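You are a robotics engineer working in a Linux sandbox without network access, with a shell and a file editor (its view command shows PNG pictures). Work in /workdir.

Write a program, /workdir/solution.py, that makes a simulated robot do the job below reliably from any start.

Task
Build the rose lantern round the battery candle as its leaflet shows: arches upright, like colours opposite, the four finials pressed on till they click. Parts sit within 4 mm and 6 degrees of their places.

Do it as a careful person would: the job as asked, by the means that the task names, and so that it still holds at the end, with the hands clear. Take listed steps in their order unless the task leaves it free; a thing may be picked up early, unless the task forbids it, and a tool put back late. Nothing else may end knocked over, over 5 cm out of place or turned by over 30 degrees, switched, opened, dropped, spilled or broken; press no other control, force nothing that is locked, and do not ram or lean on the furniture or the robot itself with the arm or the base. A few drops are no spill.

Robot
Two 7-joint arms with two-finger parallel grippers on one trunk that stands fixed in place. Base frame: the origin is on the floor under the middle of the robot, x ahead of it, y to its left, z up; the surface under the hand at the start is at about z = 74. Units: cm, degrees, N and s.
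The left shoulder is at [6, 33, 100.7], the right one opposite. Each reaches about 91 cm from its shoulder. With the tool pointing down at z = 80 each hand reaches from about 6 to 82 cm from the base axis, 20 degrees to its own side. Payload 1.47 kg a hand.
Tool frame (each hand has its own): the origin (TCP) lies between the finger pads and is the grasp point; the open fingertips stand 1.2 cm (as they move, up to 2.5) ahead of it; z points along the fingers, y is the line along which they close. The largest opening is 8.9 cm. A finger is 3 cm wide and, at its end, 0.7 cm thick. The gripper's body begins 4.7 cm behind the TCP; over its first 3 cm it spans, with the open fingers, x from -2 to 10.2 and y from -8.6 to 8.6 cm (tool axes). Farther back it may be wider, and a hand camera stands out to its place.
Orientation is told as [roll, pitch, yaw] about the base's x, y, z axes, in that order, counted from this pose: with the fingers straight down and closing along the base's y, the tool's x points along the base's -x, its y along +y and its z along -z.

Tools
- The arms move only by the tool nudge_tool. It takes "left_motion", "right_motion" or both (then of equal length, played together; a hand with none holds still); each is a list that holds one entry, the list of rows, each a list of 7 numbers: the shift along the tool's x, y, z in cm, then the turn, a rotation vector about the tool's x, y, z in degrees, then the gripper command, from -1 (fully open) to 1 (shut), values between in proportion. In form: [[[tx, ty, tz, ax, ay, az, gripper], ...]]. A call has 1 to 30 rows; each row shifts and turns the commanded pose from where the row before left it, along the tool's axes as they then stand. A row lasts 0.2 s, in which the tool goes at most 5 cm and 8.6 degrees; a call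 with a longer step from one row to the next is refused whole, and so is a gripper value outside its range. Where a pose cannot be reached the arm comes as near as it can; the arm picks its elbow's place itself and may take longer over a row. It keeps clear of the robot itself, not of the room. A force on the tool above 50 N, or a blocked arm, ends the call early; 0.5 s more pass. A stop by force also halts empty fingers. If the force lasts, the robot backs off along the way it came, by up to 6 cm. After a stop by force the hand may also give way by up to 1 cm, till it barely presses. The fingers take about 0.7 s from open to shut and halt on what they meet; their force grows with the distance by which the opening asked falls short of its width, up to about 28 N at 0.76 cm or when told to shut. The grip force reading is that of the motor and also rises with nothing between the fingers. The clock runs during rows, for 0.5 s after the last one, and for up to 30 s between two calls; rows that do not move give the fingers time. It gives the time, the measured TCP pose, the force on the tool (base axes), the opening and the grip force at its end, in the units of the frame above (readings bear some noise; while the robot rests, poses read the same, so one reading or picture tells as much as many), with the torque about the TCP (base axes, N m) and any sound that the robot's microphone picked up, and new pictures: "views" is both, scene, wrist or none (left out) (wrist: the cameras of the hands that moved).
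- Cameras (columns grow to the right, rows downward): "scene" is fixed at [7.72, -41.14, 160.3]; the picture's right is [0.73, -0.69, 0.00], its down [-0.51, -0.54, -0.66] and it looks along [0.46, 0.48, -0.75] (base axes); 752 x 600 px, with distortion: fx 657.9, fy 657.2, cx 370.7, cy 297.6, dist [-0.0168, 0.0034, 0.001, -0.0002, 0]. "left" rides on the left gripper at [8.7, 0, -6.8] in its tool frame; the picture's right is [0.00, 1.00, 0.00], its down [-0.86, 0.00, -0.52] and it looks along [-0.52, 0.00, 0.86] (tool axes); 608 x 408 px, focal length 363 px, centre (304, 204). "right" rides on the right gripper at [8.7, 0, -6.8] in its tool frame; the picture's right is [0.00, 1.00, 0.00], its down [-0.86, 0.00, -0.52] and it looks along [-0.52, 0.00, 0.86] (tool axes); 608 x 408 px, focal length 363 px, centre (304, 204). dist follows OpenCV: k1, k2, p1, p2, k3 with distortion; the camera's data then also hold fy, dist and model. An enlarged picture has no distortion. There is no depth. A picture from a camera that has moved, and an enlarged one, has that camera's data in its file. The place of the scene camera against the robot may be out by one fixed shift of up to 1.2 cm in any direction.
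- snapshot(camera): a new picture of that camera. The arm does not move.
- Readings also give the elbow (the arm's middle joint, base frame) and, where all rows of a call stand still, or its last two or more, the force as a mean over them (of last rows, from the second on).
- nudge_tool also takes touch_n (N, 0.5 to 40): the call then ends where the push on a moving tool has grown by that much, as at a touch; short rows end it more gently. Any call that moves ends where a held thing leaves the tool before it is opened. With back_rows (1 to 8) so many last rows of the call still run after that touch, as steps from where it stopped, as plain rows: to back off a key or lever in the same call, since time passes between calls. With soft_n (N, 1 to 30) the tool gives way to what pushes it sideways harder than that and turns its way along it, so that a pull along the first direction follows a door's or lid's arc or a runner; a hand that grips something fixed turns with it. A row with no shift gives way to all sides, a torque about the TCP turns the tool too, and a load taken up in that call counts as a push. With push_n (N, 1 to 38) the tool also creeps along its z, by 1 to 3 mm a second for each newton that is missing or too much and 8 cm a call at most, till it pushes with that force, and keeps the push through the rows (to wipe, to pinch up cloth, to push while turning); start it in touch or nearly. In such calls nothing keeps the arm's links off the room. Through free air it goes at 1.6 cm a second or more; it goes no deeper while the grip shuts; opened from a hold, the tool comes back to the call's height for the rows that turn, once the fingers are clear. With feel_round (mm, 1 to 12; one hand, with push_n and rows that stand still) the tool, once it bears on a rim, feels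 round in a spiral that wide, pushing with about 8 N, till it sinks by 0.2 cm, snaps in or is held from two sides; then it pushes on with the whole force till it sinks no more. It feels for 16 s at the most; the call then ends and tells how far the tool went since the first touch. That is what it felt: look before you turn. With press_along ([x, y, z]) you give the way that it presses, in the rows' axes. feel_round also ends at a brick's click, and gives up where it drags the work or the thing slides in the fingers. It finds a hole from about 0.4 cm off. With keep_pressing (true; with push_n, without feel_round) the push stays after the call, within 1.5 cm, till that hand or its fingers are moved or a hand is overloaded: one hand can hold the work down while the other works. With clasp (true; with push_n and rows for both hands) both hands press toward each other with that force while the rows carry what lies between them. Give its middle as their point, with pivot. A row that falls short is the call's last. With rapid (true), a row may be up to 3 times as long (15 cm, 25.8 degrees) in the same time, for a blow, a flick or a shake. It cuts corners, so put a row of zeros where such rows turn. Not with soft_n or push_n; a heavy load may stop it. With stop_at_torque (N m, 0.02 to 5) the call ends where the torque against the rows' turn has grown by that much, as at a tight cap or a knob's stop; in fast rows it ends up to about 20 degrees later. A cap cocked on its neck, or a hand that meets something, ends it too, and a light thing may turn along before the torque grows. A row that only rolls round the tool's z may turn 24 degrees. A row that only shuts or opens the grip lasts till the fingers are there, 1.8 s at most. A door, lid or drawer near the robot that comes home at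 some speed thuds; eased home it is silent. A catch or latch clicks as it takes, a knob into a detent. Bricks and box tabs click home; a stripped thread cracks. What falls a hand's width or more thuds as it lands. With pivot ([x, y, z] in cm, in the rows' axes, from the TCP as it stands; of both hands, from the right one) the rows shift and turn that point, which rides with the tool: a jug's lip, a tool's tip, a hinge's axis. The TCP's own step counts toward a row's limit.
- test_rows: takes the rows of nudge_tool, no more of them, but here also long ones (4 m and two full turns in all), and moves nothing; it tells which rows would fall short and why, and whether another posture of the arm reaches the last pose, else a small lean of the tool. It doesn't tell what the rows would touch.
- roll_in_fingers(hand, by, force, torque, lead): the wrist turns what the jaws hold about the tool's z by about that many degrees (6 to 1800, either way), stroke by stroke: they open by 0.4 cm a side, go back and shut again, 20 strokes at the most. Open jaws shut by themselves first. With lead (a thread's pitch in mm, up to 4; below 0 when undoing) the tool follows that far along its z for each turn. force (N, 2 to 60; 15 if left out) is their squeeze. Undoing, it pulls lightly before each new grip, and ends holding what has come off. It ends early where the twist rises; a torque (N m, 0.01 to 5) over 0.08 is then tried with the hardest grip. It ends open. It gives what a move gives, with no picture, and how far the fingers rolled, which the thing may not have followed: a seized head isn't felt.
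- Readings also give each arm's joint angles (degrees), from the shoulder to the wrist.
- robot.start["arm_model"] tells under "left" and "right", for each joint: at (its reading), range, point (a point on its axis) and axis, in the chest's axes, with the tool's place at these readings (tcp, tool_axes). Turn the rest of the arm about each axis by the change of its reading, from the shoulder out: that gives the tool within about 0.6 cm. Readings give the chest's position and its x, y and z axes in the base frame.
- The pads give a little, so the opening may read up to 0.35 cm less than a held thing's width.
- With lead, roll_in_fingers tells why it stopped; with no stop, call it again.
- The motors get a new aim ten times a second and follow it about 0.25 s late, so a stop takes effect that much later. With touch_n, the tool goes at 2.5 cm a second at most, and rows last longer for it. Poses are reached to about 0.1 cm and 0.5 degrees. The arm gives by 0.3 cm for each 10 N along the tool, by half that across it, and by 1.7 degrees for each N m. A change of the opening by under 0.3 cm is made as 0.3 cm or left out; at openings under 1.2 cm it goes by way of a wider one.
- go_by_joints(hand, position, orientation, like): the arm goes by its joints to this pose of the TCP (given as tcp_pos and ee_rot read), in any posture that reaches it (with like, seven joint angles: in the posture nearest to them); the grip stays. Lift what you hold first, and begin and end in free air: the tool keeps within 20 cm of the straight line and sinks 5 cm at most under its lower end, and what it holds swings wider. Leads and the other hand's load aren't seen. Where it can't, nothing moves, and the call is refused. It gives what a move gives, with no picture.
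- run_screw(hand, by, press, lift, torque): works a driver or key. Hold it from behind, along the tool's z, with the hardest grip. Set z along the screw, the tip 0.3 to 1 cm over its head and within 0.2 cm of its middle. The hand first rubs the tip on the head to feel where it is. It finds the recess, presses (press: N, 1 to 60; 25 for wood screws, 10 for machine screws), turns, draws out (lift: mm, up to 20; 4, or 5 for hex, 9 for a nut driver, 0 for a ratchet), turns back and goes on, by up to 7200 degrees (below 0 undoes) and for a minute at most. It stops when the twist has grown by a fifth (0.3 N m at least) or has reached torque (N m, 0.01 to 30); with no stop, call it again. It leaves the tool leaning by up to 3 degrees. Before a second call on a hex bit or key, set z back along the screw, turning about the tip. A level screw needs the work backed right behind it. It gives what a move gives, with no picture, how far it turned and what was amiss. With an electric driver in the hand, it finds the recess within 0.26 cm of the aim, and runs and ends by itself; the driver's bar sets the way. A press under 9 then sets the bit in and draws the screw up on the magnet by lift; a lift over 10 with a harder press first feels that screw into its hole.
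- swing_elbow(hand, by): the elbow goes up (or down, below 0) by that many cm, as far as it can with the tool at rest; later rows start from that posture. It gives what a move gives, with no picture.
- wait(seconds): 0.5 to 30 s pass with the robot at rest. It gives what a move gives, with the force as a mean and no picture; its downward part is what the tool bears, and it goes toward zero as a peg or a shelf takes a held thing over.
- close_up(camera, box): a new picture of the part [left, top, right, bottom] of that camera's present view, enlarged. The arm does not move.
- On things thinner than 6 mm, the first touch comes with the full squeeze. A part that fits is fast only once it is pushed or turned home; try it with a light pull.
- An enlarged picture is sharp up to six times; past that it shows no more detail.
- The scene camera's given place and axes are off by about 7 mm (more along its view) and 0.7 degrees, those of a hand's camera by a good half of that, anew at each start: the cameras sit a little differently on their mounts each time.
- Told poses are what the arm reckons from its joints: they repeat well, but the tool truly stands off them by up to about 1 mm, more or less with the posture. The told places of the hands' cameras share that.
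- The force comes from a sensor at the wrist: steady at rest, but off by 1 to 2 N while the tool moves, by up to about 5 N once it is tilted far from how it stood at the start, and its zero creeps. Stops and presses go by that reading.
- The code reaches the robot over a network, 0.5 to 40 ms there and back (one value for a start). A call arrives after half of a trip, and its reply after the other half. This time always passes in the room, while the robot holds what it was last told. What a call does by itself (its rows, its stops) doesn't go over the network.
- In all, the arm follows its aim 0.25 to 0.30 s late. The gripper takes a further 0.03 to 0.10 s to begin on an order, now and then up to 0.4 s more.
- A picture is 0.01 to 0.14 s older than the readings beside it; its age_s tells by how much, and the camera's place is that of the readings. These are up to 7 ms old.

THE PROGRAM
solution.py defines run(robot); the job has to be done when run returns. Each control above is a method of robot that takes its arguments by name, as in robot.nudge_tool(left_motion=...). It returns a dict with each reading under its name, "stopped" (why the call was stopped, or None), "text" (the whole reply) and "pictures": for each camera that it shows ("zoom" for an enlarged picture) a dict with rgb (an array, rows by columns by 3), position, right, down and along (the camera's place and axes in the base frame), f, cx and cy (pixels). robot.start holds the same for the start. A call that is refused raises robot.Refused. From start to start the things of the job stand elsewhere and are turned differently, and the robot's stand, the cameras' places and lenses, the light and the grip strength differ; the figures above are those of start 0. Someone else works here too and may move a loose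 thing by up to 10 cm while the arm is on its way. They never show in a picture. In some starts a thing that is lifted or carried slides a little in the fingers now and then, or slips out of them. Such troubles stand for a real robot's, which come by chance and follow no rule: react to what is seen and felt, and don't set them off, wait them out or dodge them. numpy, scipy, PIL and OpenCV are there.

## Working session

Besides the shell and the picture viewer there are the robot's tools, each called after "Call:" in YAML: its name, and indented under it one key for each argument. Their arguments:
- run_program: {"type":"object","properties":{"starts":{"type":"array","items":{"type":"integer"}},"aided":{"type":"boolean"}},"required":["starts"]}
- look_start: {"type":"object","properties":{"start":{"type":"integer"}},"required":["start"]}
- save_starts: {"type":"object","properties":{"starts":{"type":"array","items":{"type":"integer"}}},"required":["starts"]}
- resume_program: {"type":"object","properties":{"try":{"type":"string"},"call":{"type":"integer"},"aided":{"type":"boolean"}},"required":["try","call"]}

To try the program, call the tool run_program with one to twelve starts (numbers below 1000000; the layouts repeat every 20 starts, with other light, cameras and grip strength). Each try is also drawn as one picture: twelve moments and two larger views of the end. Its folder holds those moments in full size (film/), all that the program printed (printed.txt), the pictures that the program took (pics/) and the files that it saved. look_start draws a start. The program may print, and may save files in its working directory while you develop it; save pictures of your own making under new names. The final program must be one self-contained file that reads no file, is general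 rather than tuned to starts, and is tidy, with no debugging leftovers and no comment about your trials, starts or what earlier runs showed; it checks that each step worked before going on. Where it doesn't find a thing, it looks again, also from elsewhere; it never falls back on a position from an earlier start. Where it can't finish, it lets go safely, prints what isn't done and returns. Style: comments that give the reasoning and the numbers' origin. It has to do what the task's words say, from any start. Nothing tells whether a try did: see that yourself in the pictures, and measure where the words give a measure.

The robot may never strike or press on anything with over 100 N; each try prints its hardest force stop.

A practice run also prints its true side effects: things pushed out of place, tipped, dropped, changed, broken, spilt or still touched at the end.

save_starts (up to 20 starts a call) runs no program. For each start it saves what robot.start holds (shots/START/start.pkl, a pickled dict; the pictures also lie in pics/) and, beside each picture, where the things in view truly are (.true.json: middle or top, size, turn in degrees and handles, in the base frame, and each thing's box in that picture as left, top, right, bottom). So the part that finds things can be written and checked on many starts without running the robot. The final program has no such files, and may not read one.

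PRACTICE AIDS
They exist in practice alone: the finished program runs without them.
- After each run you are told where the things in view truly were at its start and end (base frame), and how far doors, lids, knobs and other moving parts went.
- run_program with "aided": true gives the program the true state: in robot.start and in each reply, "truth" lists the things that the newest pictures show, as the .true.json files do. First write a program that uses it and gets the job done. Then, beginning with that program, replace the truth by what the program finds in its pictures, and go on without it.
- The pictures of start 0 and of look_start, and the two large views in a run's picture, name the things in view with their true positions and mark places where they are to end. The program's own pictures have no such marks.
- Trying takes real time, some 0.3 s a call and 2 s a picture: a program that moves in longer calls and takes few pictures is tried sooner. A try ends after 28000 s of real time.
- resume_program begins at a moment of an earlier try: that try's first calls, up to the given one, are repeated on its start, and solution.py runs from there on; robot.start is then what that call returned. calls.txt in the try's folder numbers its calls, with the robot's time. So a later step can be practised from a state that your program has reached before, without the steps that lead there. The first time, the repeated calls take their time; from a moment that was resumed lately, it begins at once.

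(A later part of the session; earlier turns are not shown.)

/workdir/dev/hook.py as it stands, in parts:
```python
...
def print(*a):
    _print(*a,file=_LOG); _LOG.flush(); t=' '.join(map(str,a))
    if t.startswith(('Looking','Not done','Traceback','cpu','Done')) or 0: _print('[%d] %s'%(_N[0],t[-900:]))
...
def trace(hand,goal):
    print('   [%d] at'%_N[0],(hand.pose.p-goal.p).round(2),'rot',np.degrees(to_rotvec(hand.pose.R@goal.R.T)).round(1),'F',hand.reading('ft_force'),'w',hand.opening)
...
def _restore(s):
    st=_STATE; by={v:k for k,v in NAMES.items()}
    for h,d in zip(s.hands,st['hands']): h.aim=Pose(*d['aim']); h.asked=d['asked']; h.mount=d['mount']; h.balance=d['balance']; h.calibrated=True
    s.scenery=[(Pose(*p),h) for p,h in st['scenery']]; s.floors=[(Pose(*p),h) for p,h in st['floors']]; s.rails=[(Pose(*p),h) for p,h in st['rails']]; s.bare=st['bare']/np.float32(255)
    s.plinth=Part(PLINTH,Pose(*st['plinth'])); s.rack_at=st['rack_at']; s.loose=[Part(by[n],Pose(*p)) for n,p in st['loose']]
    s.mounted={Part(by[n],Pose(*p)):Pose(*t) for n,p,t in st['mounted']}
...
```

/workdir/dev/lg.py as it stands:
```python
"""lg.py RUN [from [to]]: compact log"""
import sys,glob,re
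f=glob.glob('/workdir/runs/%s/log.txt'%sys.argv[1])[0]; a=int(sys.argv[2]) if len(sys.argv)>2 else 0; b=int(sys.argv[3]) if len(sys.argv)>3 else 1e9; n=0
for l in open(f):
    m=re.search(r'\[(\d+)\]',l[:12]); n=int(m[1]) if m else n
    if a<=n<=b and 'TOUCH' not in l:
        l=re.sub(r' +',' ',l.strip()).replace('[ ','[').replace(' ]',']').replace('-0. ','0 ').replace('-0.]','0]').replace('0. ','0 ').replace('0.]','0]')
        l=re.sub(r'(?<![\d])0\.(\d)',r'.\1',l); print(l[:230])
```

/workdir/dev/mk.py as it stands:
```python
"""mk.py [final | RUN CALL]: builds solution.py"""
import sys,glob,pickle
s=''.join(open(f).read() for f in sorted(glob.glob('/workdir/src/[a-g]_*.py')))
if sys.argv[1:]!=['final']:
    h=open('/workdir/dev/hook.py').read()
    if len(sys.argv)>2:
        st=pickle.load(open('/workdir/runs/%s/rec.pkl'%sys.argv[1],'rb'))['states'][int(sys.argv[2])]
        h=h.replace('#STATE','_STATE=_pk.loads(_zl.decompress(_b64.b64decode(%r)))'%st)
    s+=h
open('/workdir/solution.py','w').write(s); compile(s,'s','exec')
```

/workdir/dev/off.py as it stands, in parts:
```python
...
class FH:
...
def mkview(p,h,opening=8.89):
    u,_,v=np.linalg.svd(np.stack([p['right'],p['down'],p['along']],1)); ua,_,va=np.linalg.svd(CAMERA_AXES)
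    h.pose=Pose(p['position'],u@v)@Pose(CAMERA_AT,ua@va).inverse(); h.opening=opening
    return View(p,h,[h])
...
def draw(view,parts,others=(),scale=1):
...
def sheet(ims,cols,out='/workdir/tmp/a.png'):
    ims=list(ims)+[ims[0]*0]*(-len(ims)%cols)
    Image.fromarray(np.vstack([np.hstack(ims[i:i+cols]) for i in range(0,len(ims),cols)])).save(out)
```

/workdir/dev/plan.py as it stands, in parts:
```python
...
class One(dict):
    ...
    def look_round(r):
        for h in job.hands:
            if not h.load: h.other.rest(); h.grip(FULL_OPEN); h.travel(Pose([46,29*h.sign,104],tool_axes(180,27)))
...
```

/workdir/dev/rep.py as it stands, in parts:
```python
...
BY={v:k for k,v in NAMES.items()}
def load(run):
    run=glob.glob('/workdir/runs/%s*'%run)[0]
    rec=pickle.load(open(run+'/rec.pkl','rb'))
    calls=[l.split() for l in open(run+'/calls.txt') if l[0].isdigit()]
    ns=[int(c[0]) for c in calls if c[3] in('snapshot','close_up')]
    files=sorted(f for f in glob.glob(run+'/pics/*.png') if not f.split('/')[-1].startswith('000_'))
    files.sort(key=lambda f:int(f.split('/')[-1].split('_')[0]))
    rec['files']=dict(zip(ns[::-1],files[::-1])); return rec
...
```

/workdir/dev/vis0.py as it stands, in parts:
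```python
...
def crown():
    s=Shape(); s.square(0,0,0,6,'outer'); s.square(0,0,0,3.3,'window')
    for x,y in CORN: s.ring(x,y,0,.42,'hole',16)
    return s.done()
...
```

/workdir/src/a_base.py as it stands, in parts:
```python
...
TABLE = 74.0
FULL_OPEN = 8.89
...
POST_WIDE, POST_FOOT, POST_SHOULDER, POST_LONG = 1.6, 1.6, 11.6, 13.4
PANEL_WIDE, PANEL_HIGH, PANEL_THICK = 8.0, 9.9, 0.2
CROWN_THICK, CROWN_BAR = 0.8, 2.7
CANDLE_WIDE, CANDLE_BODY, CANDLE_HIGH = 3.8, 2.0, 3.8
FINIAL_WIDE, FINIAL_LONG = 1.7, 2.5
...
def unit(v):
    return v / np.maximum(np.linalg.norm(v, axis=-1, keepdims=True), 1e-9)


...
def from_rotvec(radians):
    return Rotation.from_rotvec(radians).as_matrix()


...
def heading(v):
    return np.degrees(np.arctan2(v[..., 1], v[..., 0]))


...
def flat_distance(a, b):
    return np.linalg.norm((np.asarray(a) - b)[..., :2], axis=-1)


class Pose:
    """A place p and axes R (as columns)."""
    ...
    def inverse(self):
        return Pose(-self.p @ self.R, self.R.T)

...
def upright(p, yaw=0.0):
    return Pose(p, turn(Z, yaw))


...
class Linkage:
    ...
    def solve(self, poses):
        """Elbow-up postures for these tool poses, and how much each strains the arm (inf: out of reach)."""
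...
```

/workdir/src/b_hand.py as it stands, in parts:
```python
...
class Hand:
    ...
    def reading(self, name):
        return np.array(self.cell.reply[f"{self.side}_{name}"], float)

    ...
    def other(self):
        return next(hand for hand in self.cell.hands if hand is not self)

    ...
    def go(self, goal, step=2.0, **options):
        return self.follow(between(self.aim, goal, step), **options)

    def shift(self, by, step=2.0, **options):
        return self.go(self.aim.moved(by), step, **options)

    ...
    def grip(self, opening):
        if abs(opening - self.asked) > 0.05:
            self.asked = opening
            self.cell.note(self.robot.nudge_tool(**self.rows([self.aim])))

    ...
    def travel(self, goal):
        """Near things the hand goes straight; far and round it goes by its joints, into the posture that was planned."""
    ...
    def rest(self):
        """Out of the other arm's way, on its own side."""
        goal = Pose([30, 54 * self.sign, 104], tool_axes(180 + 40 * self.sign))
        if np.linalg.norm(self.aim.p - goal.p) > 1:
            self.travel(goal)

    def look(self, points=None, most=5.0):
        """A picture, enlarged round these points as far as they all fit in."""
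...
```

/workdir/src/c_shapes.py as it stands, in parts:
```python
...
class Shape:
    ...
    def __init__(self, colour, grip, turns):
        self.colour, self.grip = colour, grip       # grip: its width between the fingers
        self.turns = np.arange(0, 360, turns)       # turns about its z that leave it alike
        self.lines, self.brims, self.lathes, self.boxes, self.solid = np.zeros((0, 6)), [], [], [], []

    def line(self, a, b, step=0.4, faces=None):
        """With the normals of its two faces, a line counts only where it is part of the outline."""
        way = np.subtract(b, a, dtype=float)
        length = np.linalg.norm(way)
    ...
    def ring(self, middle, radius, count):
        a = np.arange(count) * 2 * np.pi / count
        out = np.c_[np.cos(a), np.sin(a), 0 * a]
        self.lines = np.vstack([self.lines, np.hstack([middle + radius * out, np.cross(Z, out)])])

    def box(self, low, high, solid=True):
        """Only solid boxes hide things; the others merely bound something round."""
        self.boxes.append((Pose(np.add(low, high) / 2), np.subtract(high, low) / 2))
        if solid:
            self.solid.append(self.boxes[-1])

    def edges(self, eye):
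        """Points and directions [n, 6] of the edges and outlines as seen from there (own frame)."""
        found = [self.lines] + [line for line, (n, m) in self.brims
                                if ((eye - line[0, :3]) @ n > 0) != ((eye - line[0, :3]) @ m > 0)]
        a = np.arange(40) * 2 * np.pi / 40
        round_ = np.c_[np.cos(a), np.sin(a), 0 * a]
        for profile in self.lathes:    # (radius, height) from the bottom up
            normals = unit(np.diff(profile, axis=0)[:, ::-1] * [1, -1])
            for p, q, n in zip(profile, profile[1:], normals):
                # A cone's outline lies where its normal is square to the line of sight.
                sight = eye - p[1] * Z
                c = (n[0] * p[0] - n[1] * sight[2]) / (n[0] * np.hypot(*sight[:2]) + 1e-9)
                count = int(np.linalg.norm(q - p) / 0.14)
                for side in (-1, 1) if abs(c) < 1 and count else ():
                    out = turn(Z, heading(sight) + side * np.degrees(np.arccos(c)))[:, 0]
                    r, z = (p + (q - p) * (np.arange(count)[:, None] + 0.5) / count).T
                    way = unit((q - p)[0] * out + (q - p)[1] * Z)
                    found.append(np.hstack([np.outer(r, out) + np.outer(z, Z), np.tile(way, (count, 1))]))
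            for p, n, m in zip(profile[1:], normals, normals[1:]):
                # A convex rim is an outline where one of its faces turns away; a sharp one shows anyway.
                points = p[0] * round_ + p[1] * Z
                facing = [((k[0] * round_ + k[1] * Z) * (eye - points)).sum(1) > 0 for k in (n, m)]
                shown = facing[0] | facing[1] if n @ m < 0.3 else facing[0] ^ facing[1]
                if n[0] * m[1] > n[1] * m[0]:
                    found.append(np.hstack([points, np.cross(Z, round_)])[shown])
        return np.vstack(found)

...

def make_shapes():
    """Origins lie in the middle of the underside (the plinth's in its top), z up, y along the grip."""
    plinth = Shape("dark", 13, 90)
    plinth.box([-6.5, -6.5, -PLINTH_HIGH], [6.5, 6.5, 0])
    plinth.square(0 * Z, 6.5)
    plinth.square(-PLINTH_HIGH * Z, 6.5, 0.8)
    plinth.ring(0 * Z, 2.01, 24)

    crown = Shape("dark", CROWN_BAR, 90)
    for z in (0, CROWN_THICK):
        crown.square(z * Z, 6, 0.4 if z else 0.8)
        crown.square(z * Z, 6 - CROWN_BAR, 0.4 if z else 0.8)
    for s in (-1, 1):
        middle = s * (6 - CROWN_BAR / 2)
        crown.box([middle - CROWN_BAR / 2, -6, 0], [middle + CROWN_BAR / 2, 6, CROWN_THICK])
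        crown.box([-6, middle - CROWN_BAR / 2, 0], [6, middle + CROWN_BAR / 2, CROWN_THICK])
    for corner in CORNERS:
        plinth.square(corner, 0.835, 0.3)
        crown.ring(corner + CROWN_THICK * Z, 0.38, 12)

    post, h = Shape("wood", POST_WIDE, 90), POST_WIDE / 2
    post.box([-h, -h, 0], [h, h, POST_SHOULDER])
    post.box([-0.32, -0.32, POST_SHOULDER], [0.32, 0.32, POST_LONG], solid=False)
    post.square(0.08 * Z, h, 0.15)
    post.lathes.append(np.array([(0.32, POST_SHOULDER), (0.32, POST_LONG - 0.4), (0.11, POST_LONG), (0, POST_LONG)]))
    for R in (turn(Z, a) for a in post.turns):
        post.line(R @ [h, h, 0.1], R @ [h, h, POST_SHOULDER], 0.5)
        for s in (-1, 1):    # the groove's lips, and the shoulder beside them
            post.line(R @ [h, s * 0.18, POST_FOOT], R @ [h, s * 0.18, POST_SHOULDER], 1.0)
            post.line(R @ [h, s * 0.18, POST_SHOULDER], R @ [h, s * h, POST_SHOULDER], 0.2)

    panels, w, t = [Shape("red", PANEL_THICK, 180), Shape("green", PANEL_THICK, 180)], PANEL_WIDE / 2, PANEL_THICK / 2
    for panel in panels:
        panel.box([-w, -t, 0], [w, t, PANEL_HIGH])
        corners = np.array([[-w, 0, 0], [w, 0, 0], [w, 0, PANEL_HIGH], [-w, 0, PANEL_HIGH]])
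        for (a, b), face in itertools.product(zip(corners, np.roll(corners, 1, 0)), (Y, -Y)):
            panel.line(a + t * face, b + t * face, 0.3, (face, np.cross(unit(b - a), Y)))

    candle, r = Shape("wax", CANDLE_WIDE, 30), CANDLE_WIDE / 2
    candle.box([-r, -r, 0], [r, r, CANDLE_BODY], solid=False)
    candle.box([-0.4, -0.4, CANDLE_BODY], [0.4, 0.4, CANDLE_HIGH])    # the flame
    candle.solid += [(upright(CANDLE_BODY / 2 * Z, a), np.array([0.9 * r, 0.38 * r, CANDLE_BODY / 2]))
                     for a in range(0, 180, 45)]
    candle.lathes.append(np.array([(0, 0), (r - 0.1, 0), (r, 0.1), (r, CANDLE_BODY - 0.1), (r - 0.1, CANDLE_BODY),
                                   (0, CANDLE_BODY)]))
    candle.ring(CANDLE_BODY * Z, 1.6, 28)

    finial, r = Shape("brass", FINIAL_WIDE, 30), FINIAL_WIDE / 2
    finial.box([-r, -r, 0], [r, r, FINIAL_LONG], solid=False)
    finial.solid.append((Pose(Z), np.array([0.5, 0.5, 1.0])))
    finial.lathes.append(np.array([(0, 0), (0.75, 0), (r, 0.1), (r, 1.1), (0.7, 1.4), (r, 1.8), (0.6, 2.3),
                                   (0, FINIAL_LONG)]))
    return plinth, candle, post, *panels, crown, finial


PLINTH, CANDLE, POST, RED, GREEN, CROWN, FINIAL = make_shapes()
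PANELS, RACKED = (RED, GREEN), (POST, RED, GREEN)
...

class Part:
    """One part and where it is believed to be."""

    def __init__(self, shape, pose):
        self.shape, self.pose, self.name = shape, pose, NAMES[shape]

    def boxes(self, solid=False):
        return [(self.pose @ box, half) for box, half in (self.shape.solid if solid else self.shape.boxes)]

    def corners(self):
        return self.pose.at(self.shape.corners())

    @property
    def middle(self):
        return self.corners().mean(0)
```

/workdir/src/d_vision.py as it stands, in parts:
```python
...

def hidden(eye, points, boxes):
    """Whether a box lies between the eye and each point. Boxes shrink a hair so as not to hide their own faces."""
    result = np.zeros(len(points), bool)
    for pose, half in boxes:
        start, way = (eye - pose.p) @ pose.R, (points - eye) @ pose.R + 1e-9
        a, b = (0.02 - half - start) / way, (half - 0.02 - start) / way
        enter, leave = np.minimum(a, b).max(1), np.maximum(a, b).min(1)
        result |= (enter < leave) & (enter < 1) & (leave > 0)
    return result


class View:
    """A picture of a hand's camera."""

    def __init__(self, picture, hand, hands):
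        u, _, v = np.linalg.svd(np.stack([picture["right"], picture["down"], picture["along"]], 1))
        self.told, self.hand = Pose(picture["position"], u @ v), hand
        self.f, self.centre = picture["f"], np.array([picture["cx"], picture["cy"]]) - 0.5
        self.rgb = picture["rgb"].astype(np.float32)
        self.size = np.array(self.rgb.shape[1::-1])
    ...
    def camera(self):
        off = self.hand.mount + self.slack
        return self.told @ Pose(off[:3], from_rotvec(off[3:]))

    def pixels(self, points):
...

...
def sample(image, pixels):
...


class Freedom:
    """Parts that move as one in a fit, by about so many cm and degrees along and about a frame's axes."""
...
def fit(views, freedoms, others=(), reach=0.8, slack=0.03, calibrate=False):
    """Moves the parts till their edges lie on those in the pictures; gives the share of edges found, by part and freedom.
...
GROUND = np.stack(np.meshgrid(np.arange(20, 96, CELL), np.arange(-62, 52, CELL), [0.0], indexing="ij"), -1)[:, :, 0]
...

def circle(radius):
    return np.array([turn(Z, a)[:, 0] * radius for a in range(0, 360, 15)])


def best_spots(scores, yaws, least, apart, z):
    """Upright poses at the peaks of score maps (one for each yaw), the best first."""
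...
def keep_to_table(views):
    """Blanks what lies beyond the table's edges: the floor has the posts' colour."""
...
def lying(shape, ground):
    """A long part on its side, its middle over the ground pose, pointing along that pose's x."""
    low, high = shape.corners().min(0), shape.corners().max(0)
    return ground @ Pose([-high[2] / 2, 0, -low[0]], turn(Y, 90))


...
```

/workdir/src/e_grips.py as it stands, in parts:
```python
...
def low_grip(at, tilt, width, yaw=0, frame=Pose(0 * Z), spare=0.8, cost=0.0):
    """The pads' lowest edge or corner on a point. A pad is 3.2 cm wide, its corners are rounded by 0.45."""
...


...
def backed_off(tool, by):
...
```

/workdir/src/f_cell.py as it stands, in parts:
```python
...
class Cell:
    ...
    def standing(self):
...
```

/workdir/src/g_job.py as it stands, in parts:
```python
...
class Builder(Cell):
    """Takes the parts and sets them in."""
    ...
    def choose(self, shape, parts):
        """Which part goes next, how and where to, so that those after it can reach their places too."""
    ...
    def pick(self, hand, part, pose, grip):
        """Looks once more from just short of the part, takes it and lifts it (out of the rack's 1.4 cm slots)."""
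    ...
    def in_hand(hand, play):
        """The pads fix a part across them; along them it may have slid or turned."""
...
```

View /workdir/tmp/a.png

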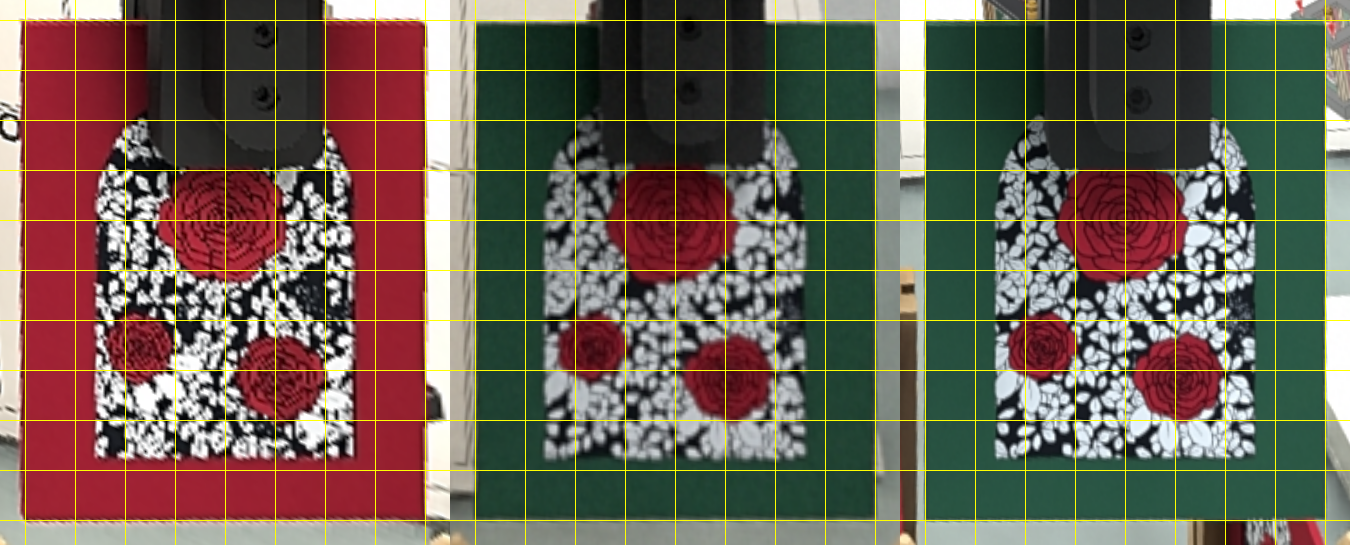

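```bash
cd /workdir && python - <<'E'
p='src/c_shapes.py'; s=open(p).read()
s=s.replace('''        self.lines, self.brims, self.lathes, self.boxes, self.solid = np.zeros((0, 6)), [], [], [], []

    def line(self, a, b, step=0.4, faces=None):
        """With the normals of its two faces, a line counts only where it is part of the outline."""''','''        self.lines, self.brims, self.lathes, self.boxes, self.solid = np.zeros((0, 6)), [], [], [], []
        self.spots = []    # (colour, weight, points): where it has that colour or, with a weight below 0, hasn't

    def line(self, a, b, step=0.4, faces=None):
        """With the normals of two faces, a line shows only as part of the outline; with one, when that is in view."""''')
s=s.replace('''        found = [self.lines] + [line for line, (n, m) in self.brims
                                if ((eye - line[0, :3]) @ n > 0) != ((eye - line[0, :3]) @ m > 0)]
''','''        found = [self.lines]
        for line, faces in self.brims:
            facing = np.dot(faces, unit(eye - line[0, :3]))
            if facing[0] > 0.3 if len(faces) == 1 else facing.prod() < 0:
                found.append(line)
''')
s=s.replace('''def make_shapes():''','''def circle(radius, step=15):
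    return np.array([turn(Z, a)[:, 0] * radius for a in range(0, 360, step)])


def grid(xs, ys, zs):
    return np.array(list(itertools.product(xs, ys, zs)), float)


def make_shapes():''')
s=s.replace('''        crown.ring(corner + CROWN_THICK * Z, 0.38, 12)
''','''        for z in (0, CROWN_THICK):
            crown.ring(corner + z * Z, 0.38, 12)
    spots = grid(*[(-5.6, -3.7, -1.8, 0, 1.8, 3.7, 5.6)] * 2, [CROWN_THICK / 2])
    window = np.abs(spots).max(1) < 3
    crown.spots = [("dark", 1, spots[~window]), ("dark", -1, spots[window])]
''')
s=s.replace('''    for R in (turn(Z, a) for a in post.turns):''','''    post.spots = [("wood", 1, grid((-0.6, 0.6), (-0.6, 0.6), np.linspace(0.2, POST_SHOULDER - 0.2, 8))),
                  ("wood", 2, grid([0], [0], (12.2, 12.6, 13)))]
    for R in (turn(Z, a) for a in post.turns):''')
s=s.replace('''            panel.line(a + t * face, b + t * face, 0.3, (face, np.cross(unit(b - a), Y)))
''','''            panel.line(a + t * face, b + t * face, 0.3, (face, np.cross(unit(b - a), Y)))
        # The window is 5.2 cm wide and starts 1.25 cm up; its round arch is centred 6.15 cm up, by the big rose.
        window = np.vstack([circle(2.6, 30)[:7, [0, 2, 1]] + 6.15 * Z, [[-2.6, 0, 1.25], [2.6, 0, 1.25]]])
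        for (a, b), face in itertools.product(zip(window, np.roll(window, 1, 0)), (Y, -Y)):
            panel.line(a + t * face, b + t * face, 0.7, (face,))
        spots = grid((-3.7, -3, -2.1, -0.7, 0.7, 2.1, 3, 3.7), [0], (0.3, 0.9, 1.7, 3, 4.4, 5.7, 7, 8.3, 9.1, 9.6))
        arch = np.hypot(spots[:, 0], np.maximum(spots[:, 2] - 6.15, 0))
        glass = (arch < 2.6) & (spots[:, 2] > 1.25)
        panel.spots = [(panel.colour, 1, spots[~glass]), ("red", 1, grid((-0.6, 0.6), [0], (5.4, 6.6))),
                       (panel.colour, -0.6, spots[glass & (np.linalg.norm(spots - 6 * Z, axis=1) > 1.5)])]
''')
s=s.replace('''    candle.ring(CANDLE_BODY * Z, 1.6, 28)
''','''    candle.ring(CANDLE_BODY * Z, 1.6, 28)
    candle.spots = [("pale", 1, np.vstack([circle(r - 0.2, 30) + z * Z for z in (0.2, CANDLE_BODY - 0.2)])),
                    ("brass", 2, grid([0], [0], (2.6, 3, 3.4)))]
''')
s=s.replace('''                                   (0, FINIAL_LONG)]))
''','''                                   (0, FINIAL_LONG)]))
    finial.spots = [("gold", 1, np.vstack([circle(0.7, 60) + z * Z for z in (0.15, 1, 1.8)] + [2.3 * Z]))]
''')
open(p,'w').write(s)

p='src/d_vision.py'; s=open(p).read()
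a=s.index('def hidden('); b=s.index('class View:')
s=s[:a]+'''def first_hit(eye, points, boxes):
    """Where the way from the eye (0) to each point (1) first meets a box. Boxes shrink a hair to show their faces."""
    result = np.full(len(points), np.inf)
    for pose, half in boxes:
        start, way = (eye - pose.p) @ pose.R, (points - eye) @ pose.R + 1e-9
        a, b = (0.02 - half - start) / way, (half - 0.02 - start) / way
        enter, leave = np.minimum(a, b).max(1), np.maximum(a, b).min(1)
        result = np.where((enter < leave) & (leave > 0), np.minimum(result, enter), result)
    return result


def hidden(eye, points, boxes):
    return first_hit(eye, points, boxes) < 1


'''+s[b:]
s=s.replace('''def circle(radius):
    return np.array([turn(Z, a)[:, 0] * radius for a in range(0, 360, 15)])


''','')
s+='''

class Evidence:
    """What the pictures say about a stray part's pose: colour that no known thing accounts for speaks for it."""
    GRAIN = 2    # pixels

    def __init__(self, views, shape, known, scenery):
        self.shape, self.views, self.maps = shape, views, []
        self.solids = [box for part in known for box in part.boxes(solid=True)] + scenery
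        for view in views:
            size = tuple(view.size // self.GRAIN)
            flat = (self.GRAIN * np.stack(np.meshgrid(*map(np.arange, size)), -1) + 0.5 - view.centre) / view.f
            rays = view.camera.at(np.c_[flat.reshape(-1, 2), np.ones(np.prod(size))])

            def depth(boxes):
                return np.minimum(first_hit(view.camera.p, rays, boxes), 99).reshape(size[::-1]).astype(np.float32)

            maps = {"depth": depth(self.solids + view.hands)}
            for colour, _, _ in shape.spots:
                # Known parts of that colour, printed things and the robot may show it too.
                alike_ = [box for part in known for box in part.boxes() if colour in LOOKS[part.shape]]
                alike_ += [box for box in scenery if box[1][2] > 3 or colour == "pale"] + view.hands
                known_ = depth([(pose, half + 0.2) for pose, half in alike_]) < 99
                mask, free = (cv2.resize(view.mask(c), size, interpolation=cv2.INTER_AREA) for c in (colour, "free"))
                maps[colour] = ((2 * mask - 1 - mask * known_) * free).astype(np.float32)
            self.maps.append(maps)

    def at(self, points, colour, blur):
        """From -1 (not that colour) to 1, over all views; hidden points count as 0. blur is in cm."""
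        total, seen = 0, 0.7
        for view, maps in zip(self.views, self.maps):
            local = view.camera.inverse().at(points).astype(np.float32)
            uv = (view.centre - 0.5 + view.f * local[..., :2] / np.maximum(local[..., 2:], 0.1)) / self.GRAIN
            image = cv2.GaussianBlur(maps[colour], (0, 0), blur * view.f / self.GRAIN / (view.camera.p[2] - TABLE))
            shown = sample(maps["depth"], uv) > local[..., 2] - 0.5
            total, seen = total + shown * sample(image, uv), seen + shown
        return total / seen

    def score(self, p, R, blur):
        total, weights = 0, 0
        for colour, weight, spots in self.shape.spots:
            points = spots @ R.transpose(0, 2, 1) + p[:, None]
            total = total + (weight * self.at(points, colour, blur) - 3 * np.maximum(TABLE - points[..., 2], 0)).sum(1)
            weights += abs(weight) * len(spots)
        return total / weights

    def poses(self, near=None, reach=9):
        """The likeliest poses, the best first: many random ones through spots of its colour, each climbing on its own."""
        chance, (colour, _, spots) = np.random.default_rng(0), self.shape.spots[0]
        space = GROUND[::2, ::2].reshape(-1, 3) + (TABLE + np.r_[0.3:4:0.7, 4.5:16:1.2])[:, None, None] * Z
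        space = space[:, slice(None) if near is None else flat_distance(space[0], near) < reach]
        hull = np.hstack([self.at(layer, colour, 0.15) for layer in np.array_split(space, 4, axis=1)])
        seeds = space[hull > max(0.6 * hull.max(), 0.2)]
        if not len(seeds):
            return []
        n, middle = 6000, spots.mean(0)
        # Mostly it rests on one of its faces.
        R = Rotation.from_euler("zyz", chance.integers(0, 4, (n, 3)) * 90 + chance.uniform(0, 90, (n, 3)) * [0, 0, 1],
                                degrees=True).as_matrix()
        R = from_rotvec(chance.normal(0, 1, (n, 3)) * chance.choice([0, 0.15, 0.6], (n, 1))) @ R
        p = chance.choice(seeds, n) - (R @ chance.choice(spots, n)[..., None])[..., 0]
        best = np.argsort(-self.score(p, R, 0.4))[:90]
        p, R, size = p[best], R[best], np.linalg.norm(spots - middle, axis=1).max()
        for step in np.geomspace(0.9, 0.07, 22):
            moves = chance.normal(0, step, (len(p), 30, 6))
            moves[:, 0] = 0
            turned = from_rotvec(moves[..., 3:].reshape(-1, 3) / size).reshape(len(p), -1, 3, 3) @ R[:, None]
            if 0.15 < step < 0.4:    # end for end, since the ends differ but little
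                turned[:, 1:3] = R[:, None] @ [turn(X, 180), turn(Y, 180)]
                moves[:, 1:3] = 0
            moved = (p + R @ middle)[:, None] + moves[..., :3] - turned @ middle
            score = self.score(moved.reshape(-1, 3), turned.reshape(-1, 3, 3), max(step / 2, 0.1)).reshape(len(p), -1)
            kept = np.argsort(-score.max(1))[:max(int(0.9 * len(p)), 12)]
            p, R = moved[kept, score.argmax(1)[kept]], turned[kept, score.argmax(1)[kept]]
        return [(merit, Pose(*pose)) for merit, *pose in zip(score.max(1)[kept], p, R)]
'''
open(p,'w').write(s)
p='src/c_shapes.py'; s=open(p).read()
s=s.replace('''

class Part:''','''LOOKS = {PLINTH: ["dark"], CANDLE: ["pale", "brass", "gold", "wood"], POST: ["wood", "brass", "gold"], CROWN: ["dark"],
         RED: ["red", "dark", "pale"], GREEN: ["green", "red", "dark", "pale"], FINIAL: ["gold", "brass", "wood"]}


class Part:''',1)
open(p,'w').write(s)
E
cat > tmp/d8.py <<'E'
import sys; sys.path.insert(0,'dev')
from rep import *
import zlib,base64,time
np.set_printoptions(suppress=True,precision=2)
def case(run,call,last,shape,drop,plinth=None):
    rec=load(run); st=pickle.loads(zlib.decompress(base64.b64decode(rec['states'][call])))
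    hs={}
    for side,d in zip(('left','right'),st['hands']): hs[side]=FH(side); hs[side].mount=d['mount']; hs[side].balance=d['balance']
    ns=[n for n in sorted(rec['files']) if n<=last][-6:]
    views=[mkview(pic(rec['files'][n]),hs[rec['files'][n][:-4].split('_')[-1]]) for n in ns]; keep_to_table(views)
    known=[Part(PLINTH,Pose(*st['plinth']))]+[Part(BY[n],Pose(*p)) for n,p,_ in st['mounted']]+[Part(BY[n],Pose(*p)) for n,p in st['loose'] if not(BY[n] is shape and abs(p[0][0]-drop)<2)]
    if plinth is not None: known.append(Part(GREEN,plinth))
    t=time.time(); ev=Evidence(views,shape,known,[(Pose(*p),h) for p,h in st['scenery']]); t1=time.time(); P=ev.poses(); print('time',t1-t,time.time()-t1)
    for m,p in P[:5]: print('%.2f'%m,Part(shape,p).middle,p.R[:,2])
    part=Part(shape,P[0][1]); F=Freedom([part],[.3]*3,[3]*3,Pose(part.middle)); print(fit(views,[F],known,slack=.08)[part],part.middle,part.pose.R[:,2])
    out=[]
    for v in views:
        im=draw(v,[part],known,2); c=np.clip((v.pixels(part.middle)*2).astype(int),200,[1016,616]); out.append(im[c[1]-200:c[1]+200,c[0]-200:c[0]+200])
    return out
a=case('027_start23',312,337,GREEN,71,upright([59.1,.9,76.4],-18))
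b=case('027_start24',238,262,RED,65)
sheet([cv2.resize(i,(300,300),interpolation=cv2.INTER_AREA) for i in a+b],6)
E
OMP_NUM_THREADS=1 python tmp/d8.py
```

```text
time 3.093212366104126 0.9097919464111328
0.75 [58.13 14.3  76.11] [-0.95 -0.32  0.05]
0.75 [58.11 14.28 76.1 ] [-0.95 -0.32  0.03]
0.75 [58.12 14.29 76.1 ] [-0.95 -0.32  0.04]
0.75 [58.16 14.32 76.08] [-0.94 -0.33  0.05]
0.75 [58.1  14.3  76.05] [-0.94 -0.33  0.02]
0.9463722397476341 [58.12 14.28 76.07] [-0.95 -0.32  0.  ]
time 3.061067819595337 0.9257946014404297
0.43 [67.35 27.03 80.14] [ 0.54 -0.    0.84]
0.43 [67.4  27.06 80.15] [0.55 0.02 0.84]
0.43 [67.36 27.01 80.13] [0.54 0.01 0.84]
0.43 [67.31 27.04 80.29] [ 0.53 -0.    0.85]
0.43 [67.42 27.03 80.25] [0.55 0.   0.83]
0.9738372093023255 [67.48 27.05 80.22] [0.58 0.01 0.82]
```

View /workdir/tmp/a.png

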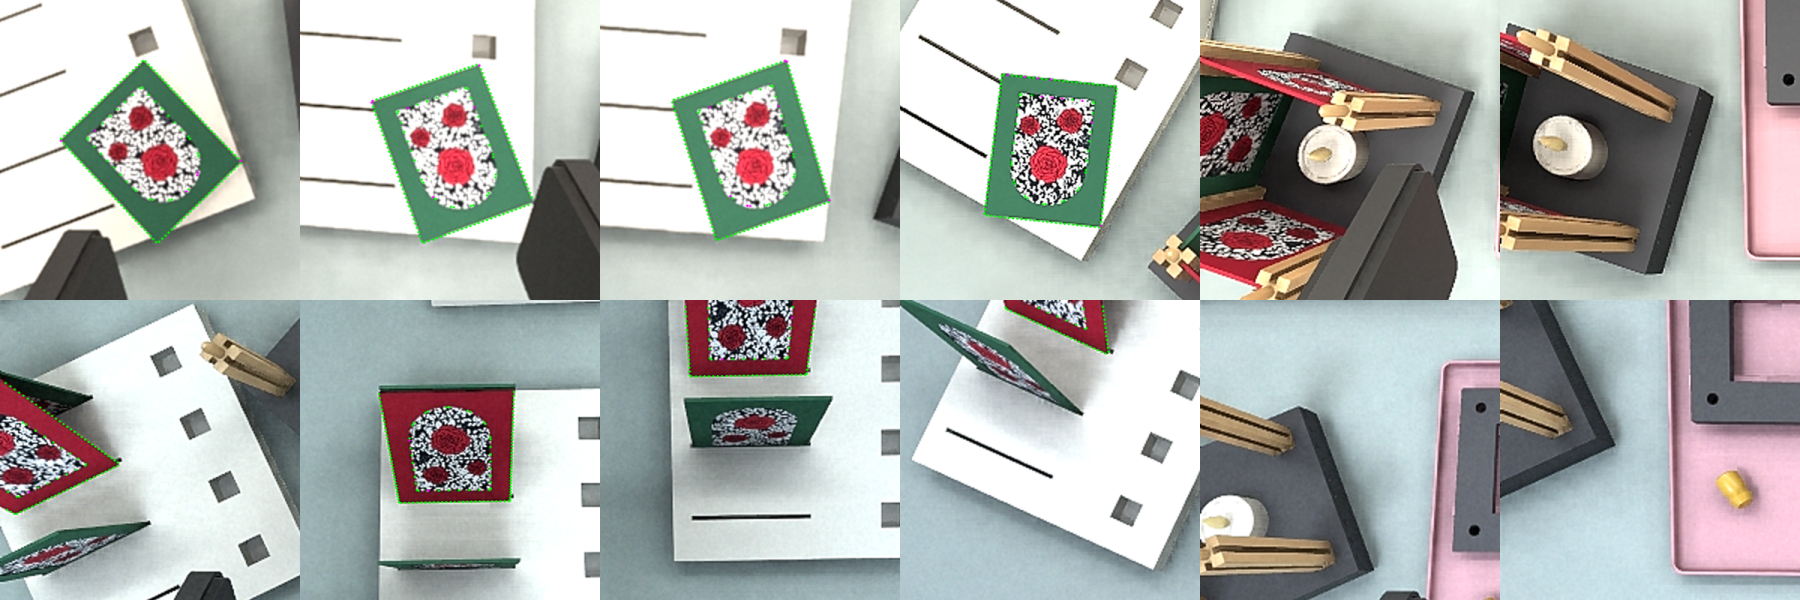

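```bash
cd /workdir && python - <<'E'
p='src/d_vision.py'; s=open(p).read()
s=s.replace('''    low, high = shape.corners().min(0), shape.corners().max(0)
    return ground @ Pose([-high[2] / 2, 0, -low[0]], turn(Y, 90))''','''    R = turn(Y, 90) @ turn(Z, 90 * (shape in PANELS))
    corners = shape.corners() @ R.T
    return ground @ Pose([-corners[:, 0].max() / 2, 0, -corners[:, 2].min()], R)''')
open(p,'w').write(s)
p='dev/mk.py'; s=open(p).read()
s=s.replace("    s+=h\n","    s+=h\n    for a in sys.argv[3:]: s+=open(a).read()\n")
s=s.replace("if len(sys.argv)>2:","if len(sys.argv)>2 and sys.argv[1]!='-':")
open(p,'w').write(s)
E
python dev/lg.py 027_start20 | grep "==" | tr '\n' ' '
cat > tmp/e1.py <<'E'

def build(s):
    _restore(s)
    hand=s.pick(*s.choose(RED,[p for p in s.loose if p.shape in PANELS])); part=hand.load
    goal=Pose([44,34,74.3],turn(Z,-40)@turn(X,-20))
    tool=min([goal@upright(0*Z,a)@hand.hold.inverse() for a in(0,180)],key=lambda t:abs(hand.arm.solve([t])[0][0,6]))
    hand.travel(tool.moved(3*Z)); hand.go(tool,.5); hand.load=None; hand.grip(FULL_OPEN); hand.shift(8*Z)
    views=s.look_round(0)
    P=Evidence(views,RED,s.standing(),s.scenery).poses(np.array([42,38,0]),15); part.pose=P[0][1]
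    print(P[0][0],fit(views,[Freedom([part],[.3]*3,[3]*3,Pose(part.middle))],s.standing(),slack=.08)[part],part.middle,part.pose.R[:,2])
    hand.other.rest()
    ground=lying(RED,Pose(0*Z)).inverse()
    for tilt in (45,0,58,30,45):
        part.pose=lying(RED,upright(np.r_[part.middle[:2],TABLE],heading(part.pose.R[:,2])))
        g=low_grip(np.array([3.6 if tilt else 3,0,0.0]),tilt,PANEL_WIDE,0,ground,0.4); hand.grip(g.opening)
        hand.travel(backed_off(part.pose@g.pose,6))
        fit([hand.look(part.corners())],[Freedom([part],[.3,.3,.03],[.1,.1,5],upright(part.middle))],s.standing())
        tool=part.pose@g.pose
        hand.go(tool.moved(.7*Z),.5); t=hand.go(tool.moved(-.6*Z),.06,touch_n=3); print('tilt',tilt,t); trace(hand,tool)
        hand.grip(0); trace(hand,tool); print('   force',hand.reading('finger_force'))
        if hand.opening>7:
            hand.load,hand.held,hand.hold=part,g,hand.pose.inverse()@part.pose; home=hand.pose
            try:
                hand.shift(6*Z,.5); trace(hand,tool)
                fit([hand.look(part.corners()+6*Z)],[s.in_hand(hand,1)],s.standing())
                if tilt>20:
                    up=Pose(home.p+12*Z,home.R@turn(Y,90)); up=up if abs(up.R[2,2])>.4 else Pose(up.p,home.R@turn(Y,-90))
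                    hand.go(home.moved(12*Z)); hand.go(up); trace(hand,up)
                    hand.go(up.moved([5,5,0]),3); hand.go(up,3)
                    fit([hand.look()],[s.in_hand(hand,1)],s.standing()); print(part.pose.R[:,2])
                    hand.go(home.moved(12*Z))
                hand.go(home.moved(.2*Z)); hand.load=None
            except Trouble as e: print('lost',e); hand.load=None
            part.pose=home@hand.hold
        hand.grip(FULL_OPEN); hand.shift(5*Z)
Builder.build=build
E
```

```text
== [50] t=85.6 add candle == [67] t=118.2 add post == [85] t=154.5 add post == [100] t=182.7 add post == [116] t=212.3 add post == [133] t=243.0 add red panel == [154] t=285.2 add red panel == [176] t=331.1 add green panel == [197] t=375.0 add green panel == [217] t=417.6 add crown == [237] t=457.1 add finial == [282] t=542.2 add finial == [343] t=655.7 add finial == [385] t=727.4 add finial 
```

```bash
cd /workdir && python - <<'E'
s=open('tmp/e1.py').read()
s=s.replace("up=Pose(home.p+12*Z,home.R@turn(Y,90)); up=up if abs(up.R[2,2])>.4 else Pose(up.p,home.R@turn(Y,-90))","up=Pose(home.p+12*Z,home.R@turn(Y,-90))")
open('tmp/e1.py','w').write(s)
E
python dev/mk.py 027_start20 133 tmp/e1.py
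```

```text
(no output)
```

Call:
resume_program:
  try: "027_start20"
  call: 133

```text
start 20: the program ran to its end; ended at 382 s after 78 calls; force stops 0; side effects: none; picture: runs/028_start20/film.png
truly, at the start (base frame, cm): lantern plinth middle [50.5, -1.0, 75.2], turned -173.0 degrees; grooved post middle [50.0, 12.0, 81.3], turned -90.0 degrees; red window panel middle [50.2, 22.0, 79.5], turned -90.0 degrees; grooved post middle [55.0, 12.0, 81.3], turned -90.0 degrees; green window panel middle [55.2, 22.0, 79.5], turned -90.0 degrees; grooved post middle [60.0, 12.0, 81.3], turned -90.0 degrees; red window panel middle [60.2, 22.0, 79.5], turned -90.0 degrees; grooved post middle [65.0, 12.0, 81.3], turned -90.0 degrees; green window panel middle [65.2, 22.0, 79.5], turned -90.0 degrees; lantern crown middle [62.0, -21.8, 75.6], turned -90.0 degrees; battery candle middle [60.2, -33.3, 76.3], turned -43.0 degrees; finial middle [41.1, -23.7, 74.8], turned 119.0 degrees; finial middle [52.5, -22.8, 75.2], turned 160.0 degrees; finial middle [53.7, -31.9, 75.2], turned 35.0 degrees; finial middle [48.9, -30.6, 75.2], turned 65.0 degrees; panel rack middle [57.5, 18.0, 75.0], turned -90.0 degrees
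truly, at the end (base frame, cm): lantern plinth middle [50.6, -1.1, 75.2], turned -173.0 degrees; grooved post middle [45.6, 2.8, 81.5], turned -84.0 degrees; red window panel middle [47.7, 34.4, 74.1], turned -47.0 degrees; grooved post middle [54.5, 3.9, 81.5], turned -83.0 degrees; green window panel middle [55.2, 22.0, 79.5], turned -90.0 degrees; grooved post middle [55.6, -5.0, 81.5], turned -173.0 degrees; red window panel middle [60.2, 22.0, 79.5], turned -90.0 degrees; grooved post middle [46.6, -6.1, 81.5], turned -173.0 degrees; green window panel middle [65.2, 22.0, 79.5], turned -90.0 degrees; lantern crown middle [62.0, -21.8, 75.6], turned -90.0 degrees; battery candle middle [50.6, -1.1, 77.8], turned 84.0 degrees; finial middle [41.1, -23.7, 74.8], turned 119.0 degrees; finial middle [52.6, -22.6, 75.2], turned 71.0 degrees; finial middle [53.7, -31.7, 75.2], turned 88.0 degrees; finial middle [49.1, -30.5, 75.2], turned 18.0 degrees; panel rack middle [57.5, 18.0, 75.0], turned -90.0 degrees
[211] cpu 13 s
```

```bash
cd /workdir && python dev/lg.py 028_start20
```

```text
pick left red panel(50.0,22.0,74.6|89) tool yaw 89 tilt 0
[137] fit red panel 95 [.02 -.03 0] [2.2 0 -.2]
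[160] fit red panel 96 [.04 .04 -.21] [1. .7 0]
.5927484653086386 .9645669291338582 [47.01356017 37.61266767 74.04401769] [.64709502 .76240706 .00187647]
[164] fit red panel 95 [.11 .01 .02] [0 0 0]
tilt 45 True
[166] at [.05 -.01 .07] rot [.1 .1 .1] F [-.1 -1.1 2.] w 8.88
[167] at [.11 .1 .3] rot [-.2 .1 .1] F [.1 -.9 6.5] w 8.04
force 24.1
[168] at [.03 -.02 6.21] rot [-.3 .1 .1] F [0 -.7 2.1] w 8.04
[169] fit red panel 94 [.12 -.03 .08] [-.2 -.2 .6]
[171] at [0 -.01 .03] rot [.1 -.2 -.2] F [.3 -.5 -1.4] w 8.04
[174] fit red panel 94 [.17 -.01 .07] [-.2 -.2 .4]
[-.0000537 -.01011117 .99994888]
[181] fit red panel 94 [-.14 -.14 .03] [0 0 -.8]
tilt 0 True
[183] at [-.06 -.02 -.09] rot [-.1 .1 -.1] F [-.3 -.3 .3] w 8.88
[184] at [.18 .26 .84] rot [-.6 -1. 0] F [-6.2 3.1 18.6] w 6.12
force 18.0
[190] fit red panel 29 [.34 .21 -.01] [0 0 -3.4]
tilt 58 True
[192] at [-.01 .07 .23] rot [-.3 0 -.1] F [0 -1.2 3.2] w 8.88
[193] at [.24 .11 .83] rot [0 0 0] F [1.8 -.1 14.9] w .0
force 18.1
[198] fit red panel 12 [-.11 .24 0] [0 0 -1.4]
tilt 30 True
[200] at [.02 -.07 .09] rot [0 0 .3] F [-.1 -.9 1.5] w 8.88
[201] at [.33 .4 1.11] rot [.4 -.6 .5] F [-2.8 2.7 22.4] w .04
force 3.8
[206] fit red panel 12 [-.13 -.03 0] [0 0 -.8]
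tilt 45 True
[208] at [0 .04 .24] rot [0 -.3 .1] F [-.2 -1.1 2.7] w 8.88
[209] at [.08 .66 .91] rot [.6 .2 .2] F [-5.4 6.1 18.4] w .0
force 18.5
cpu 13 s
```

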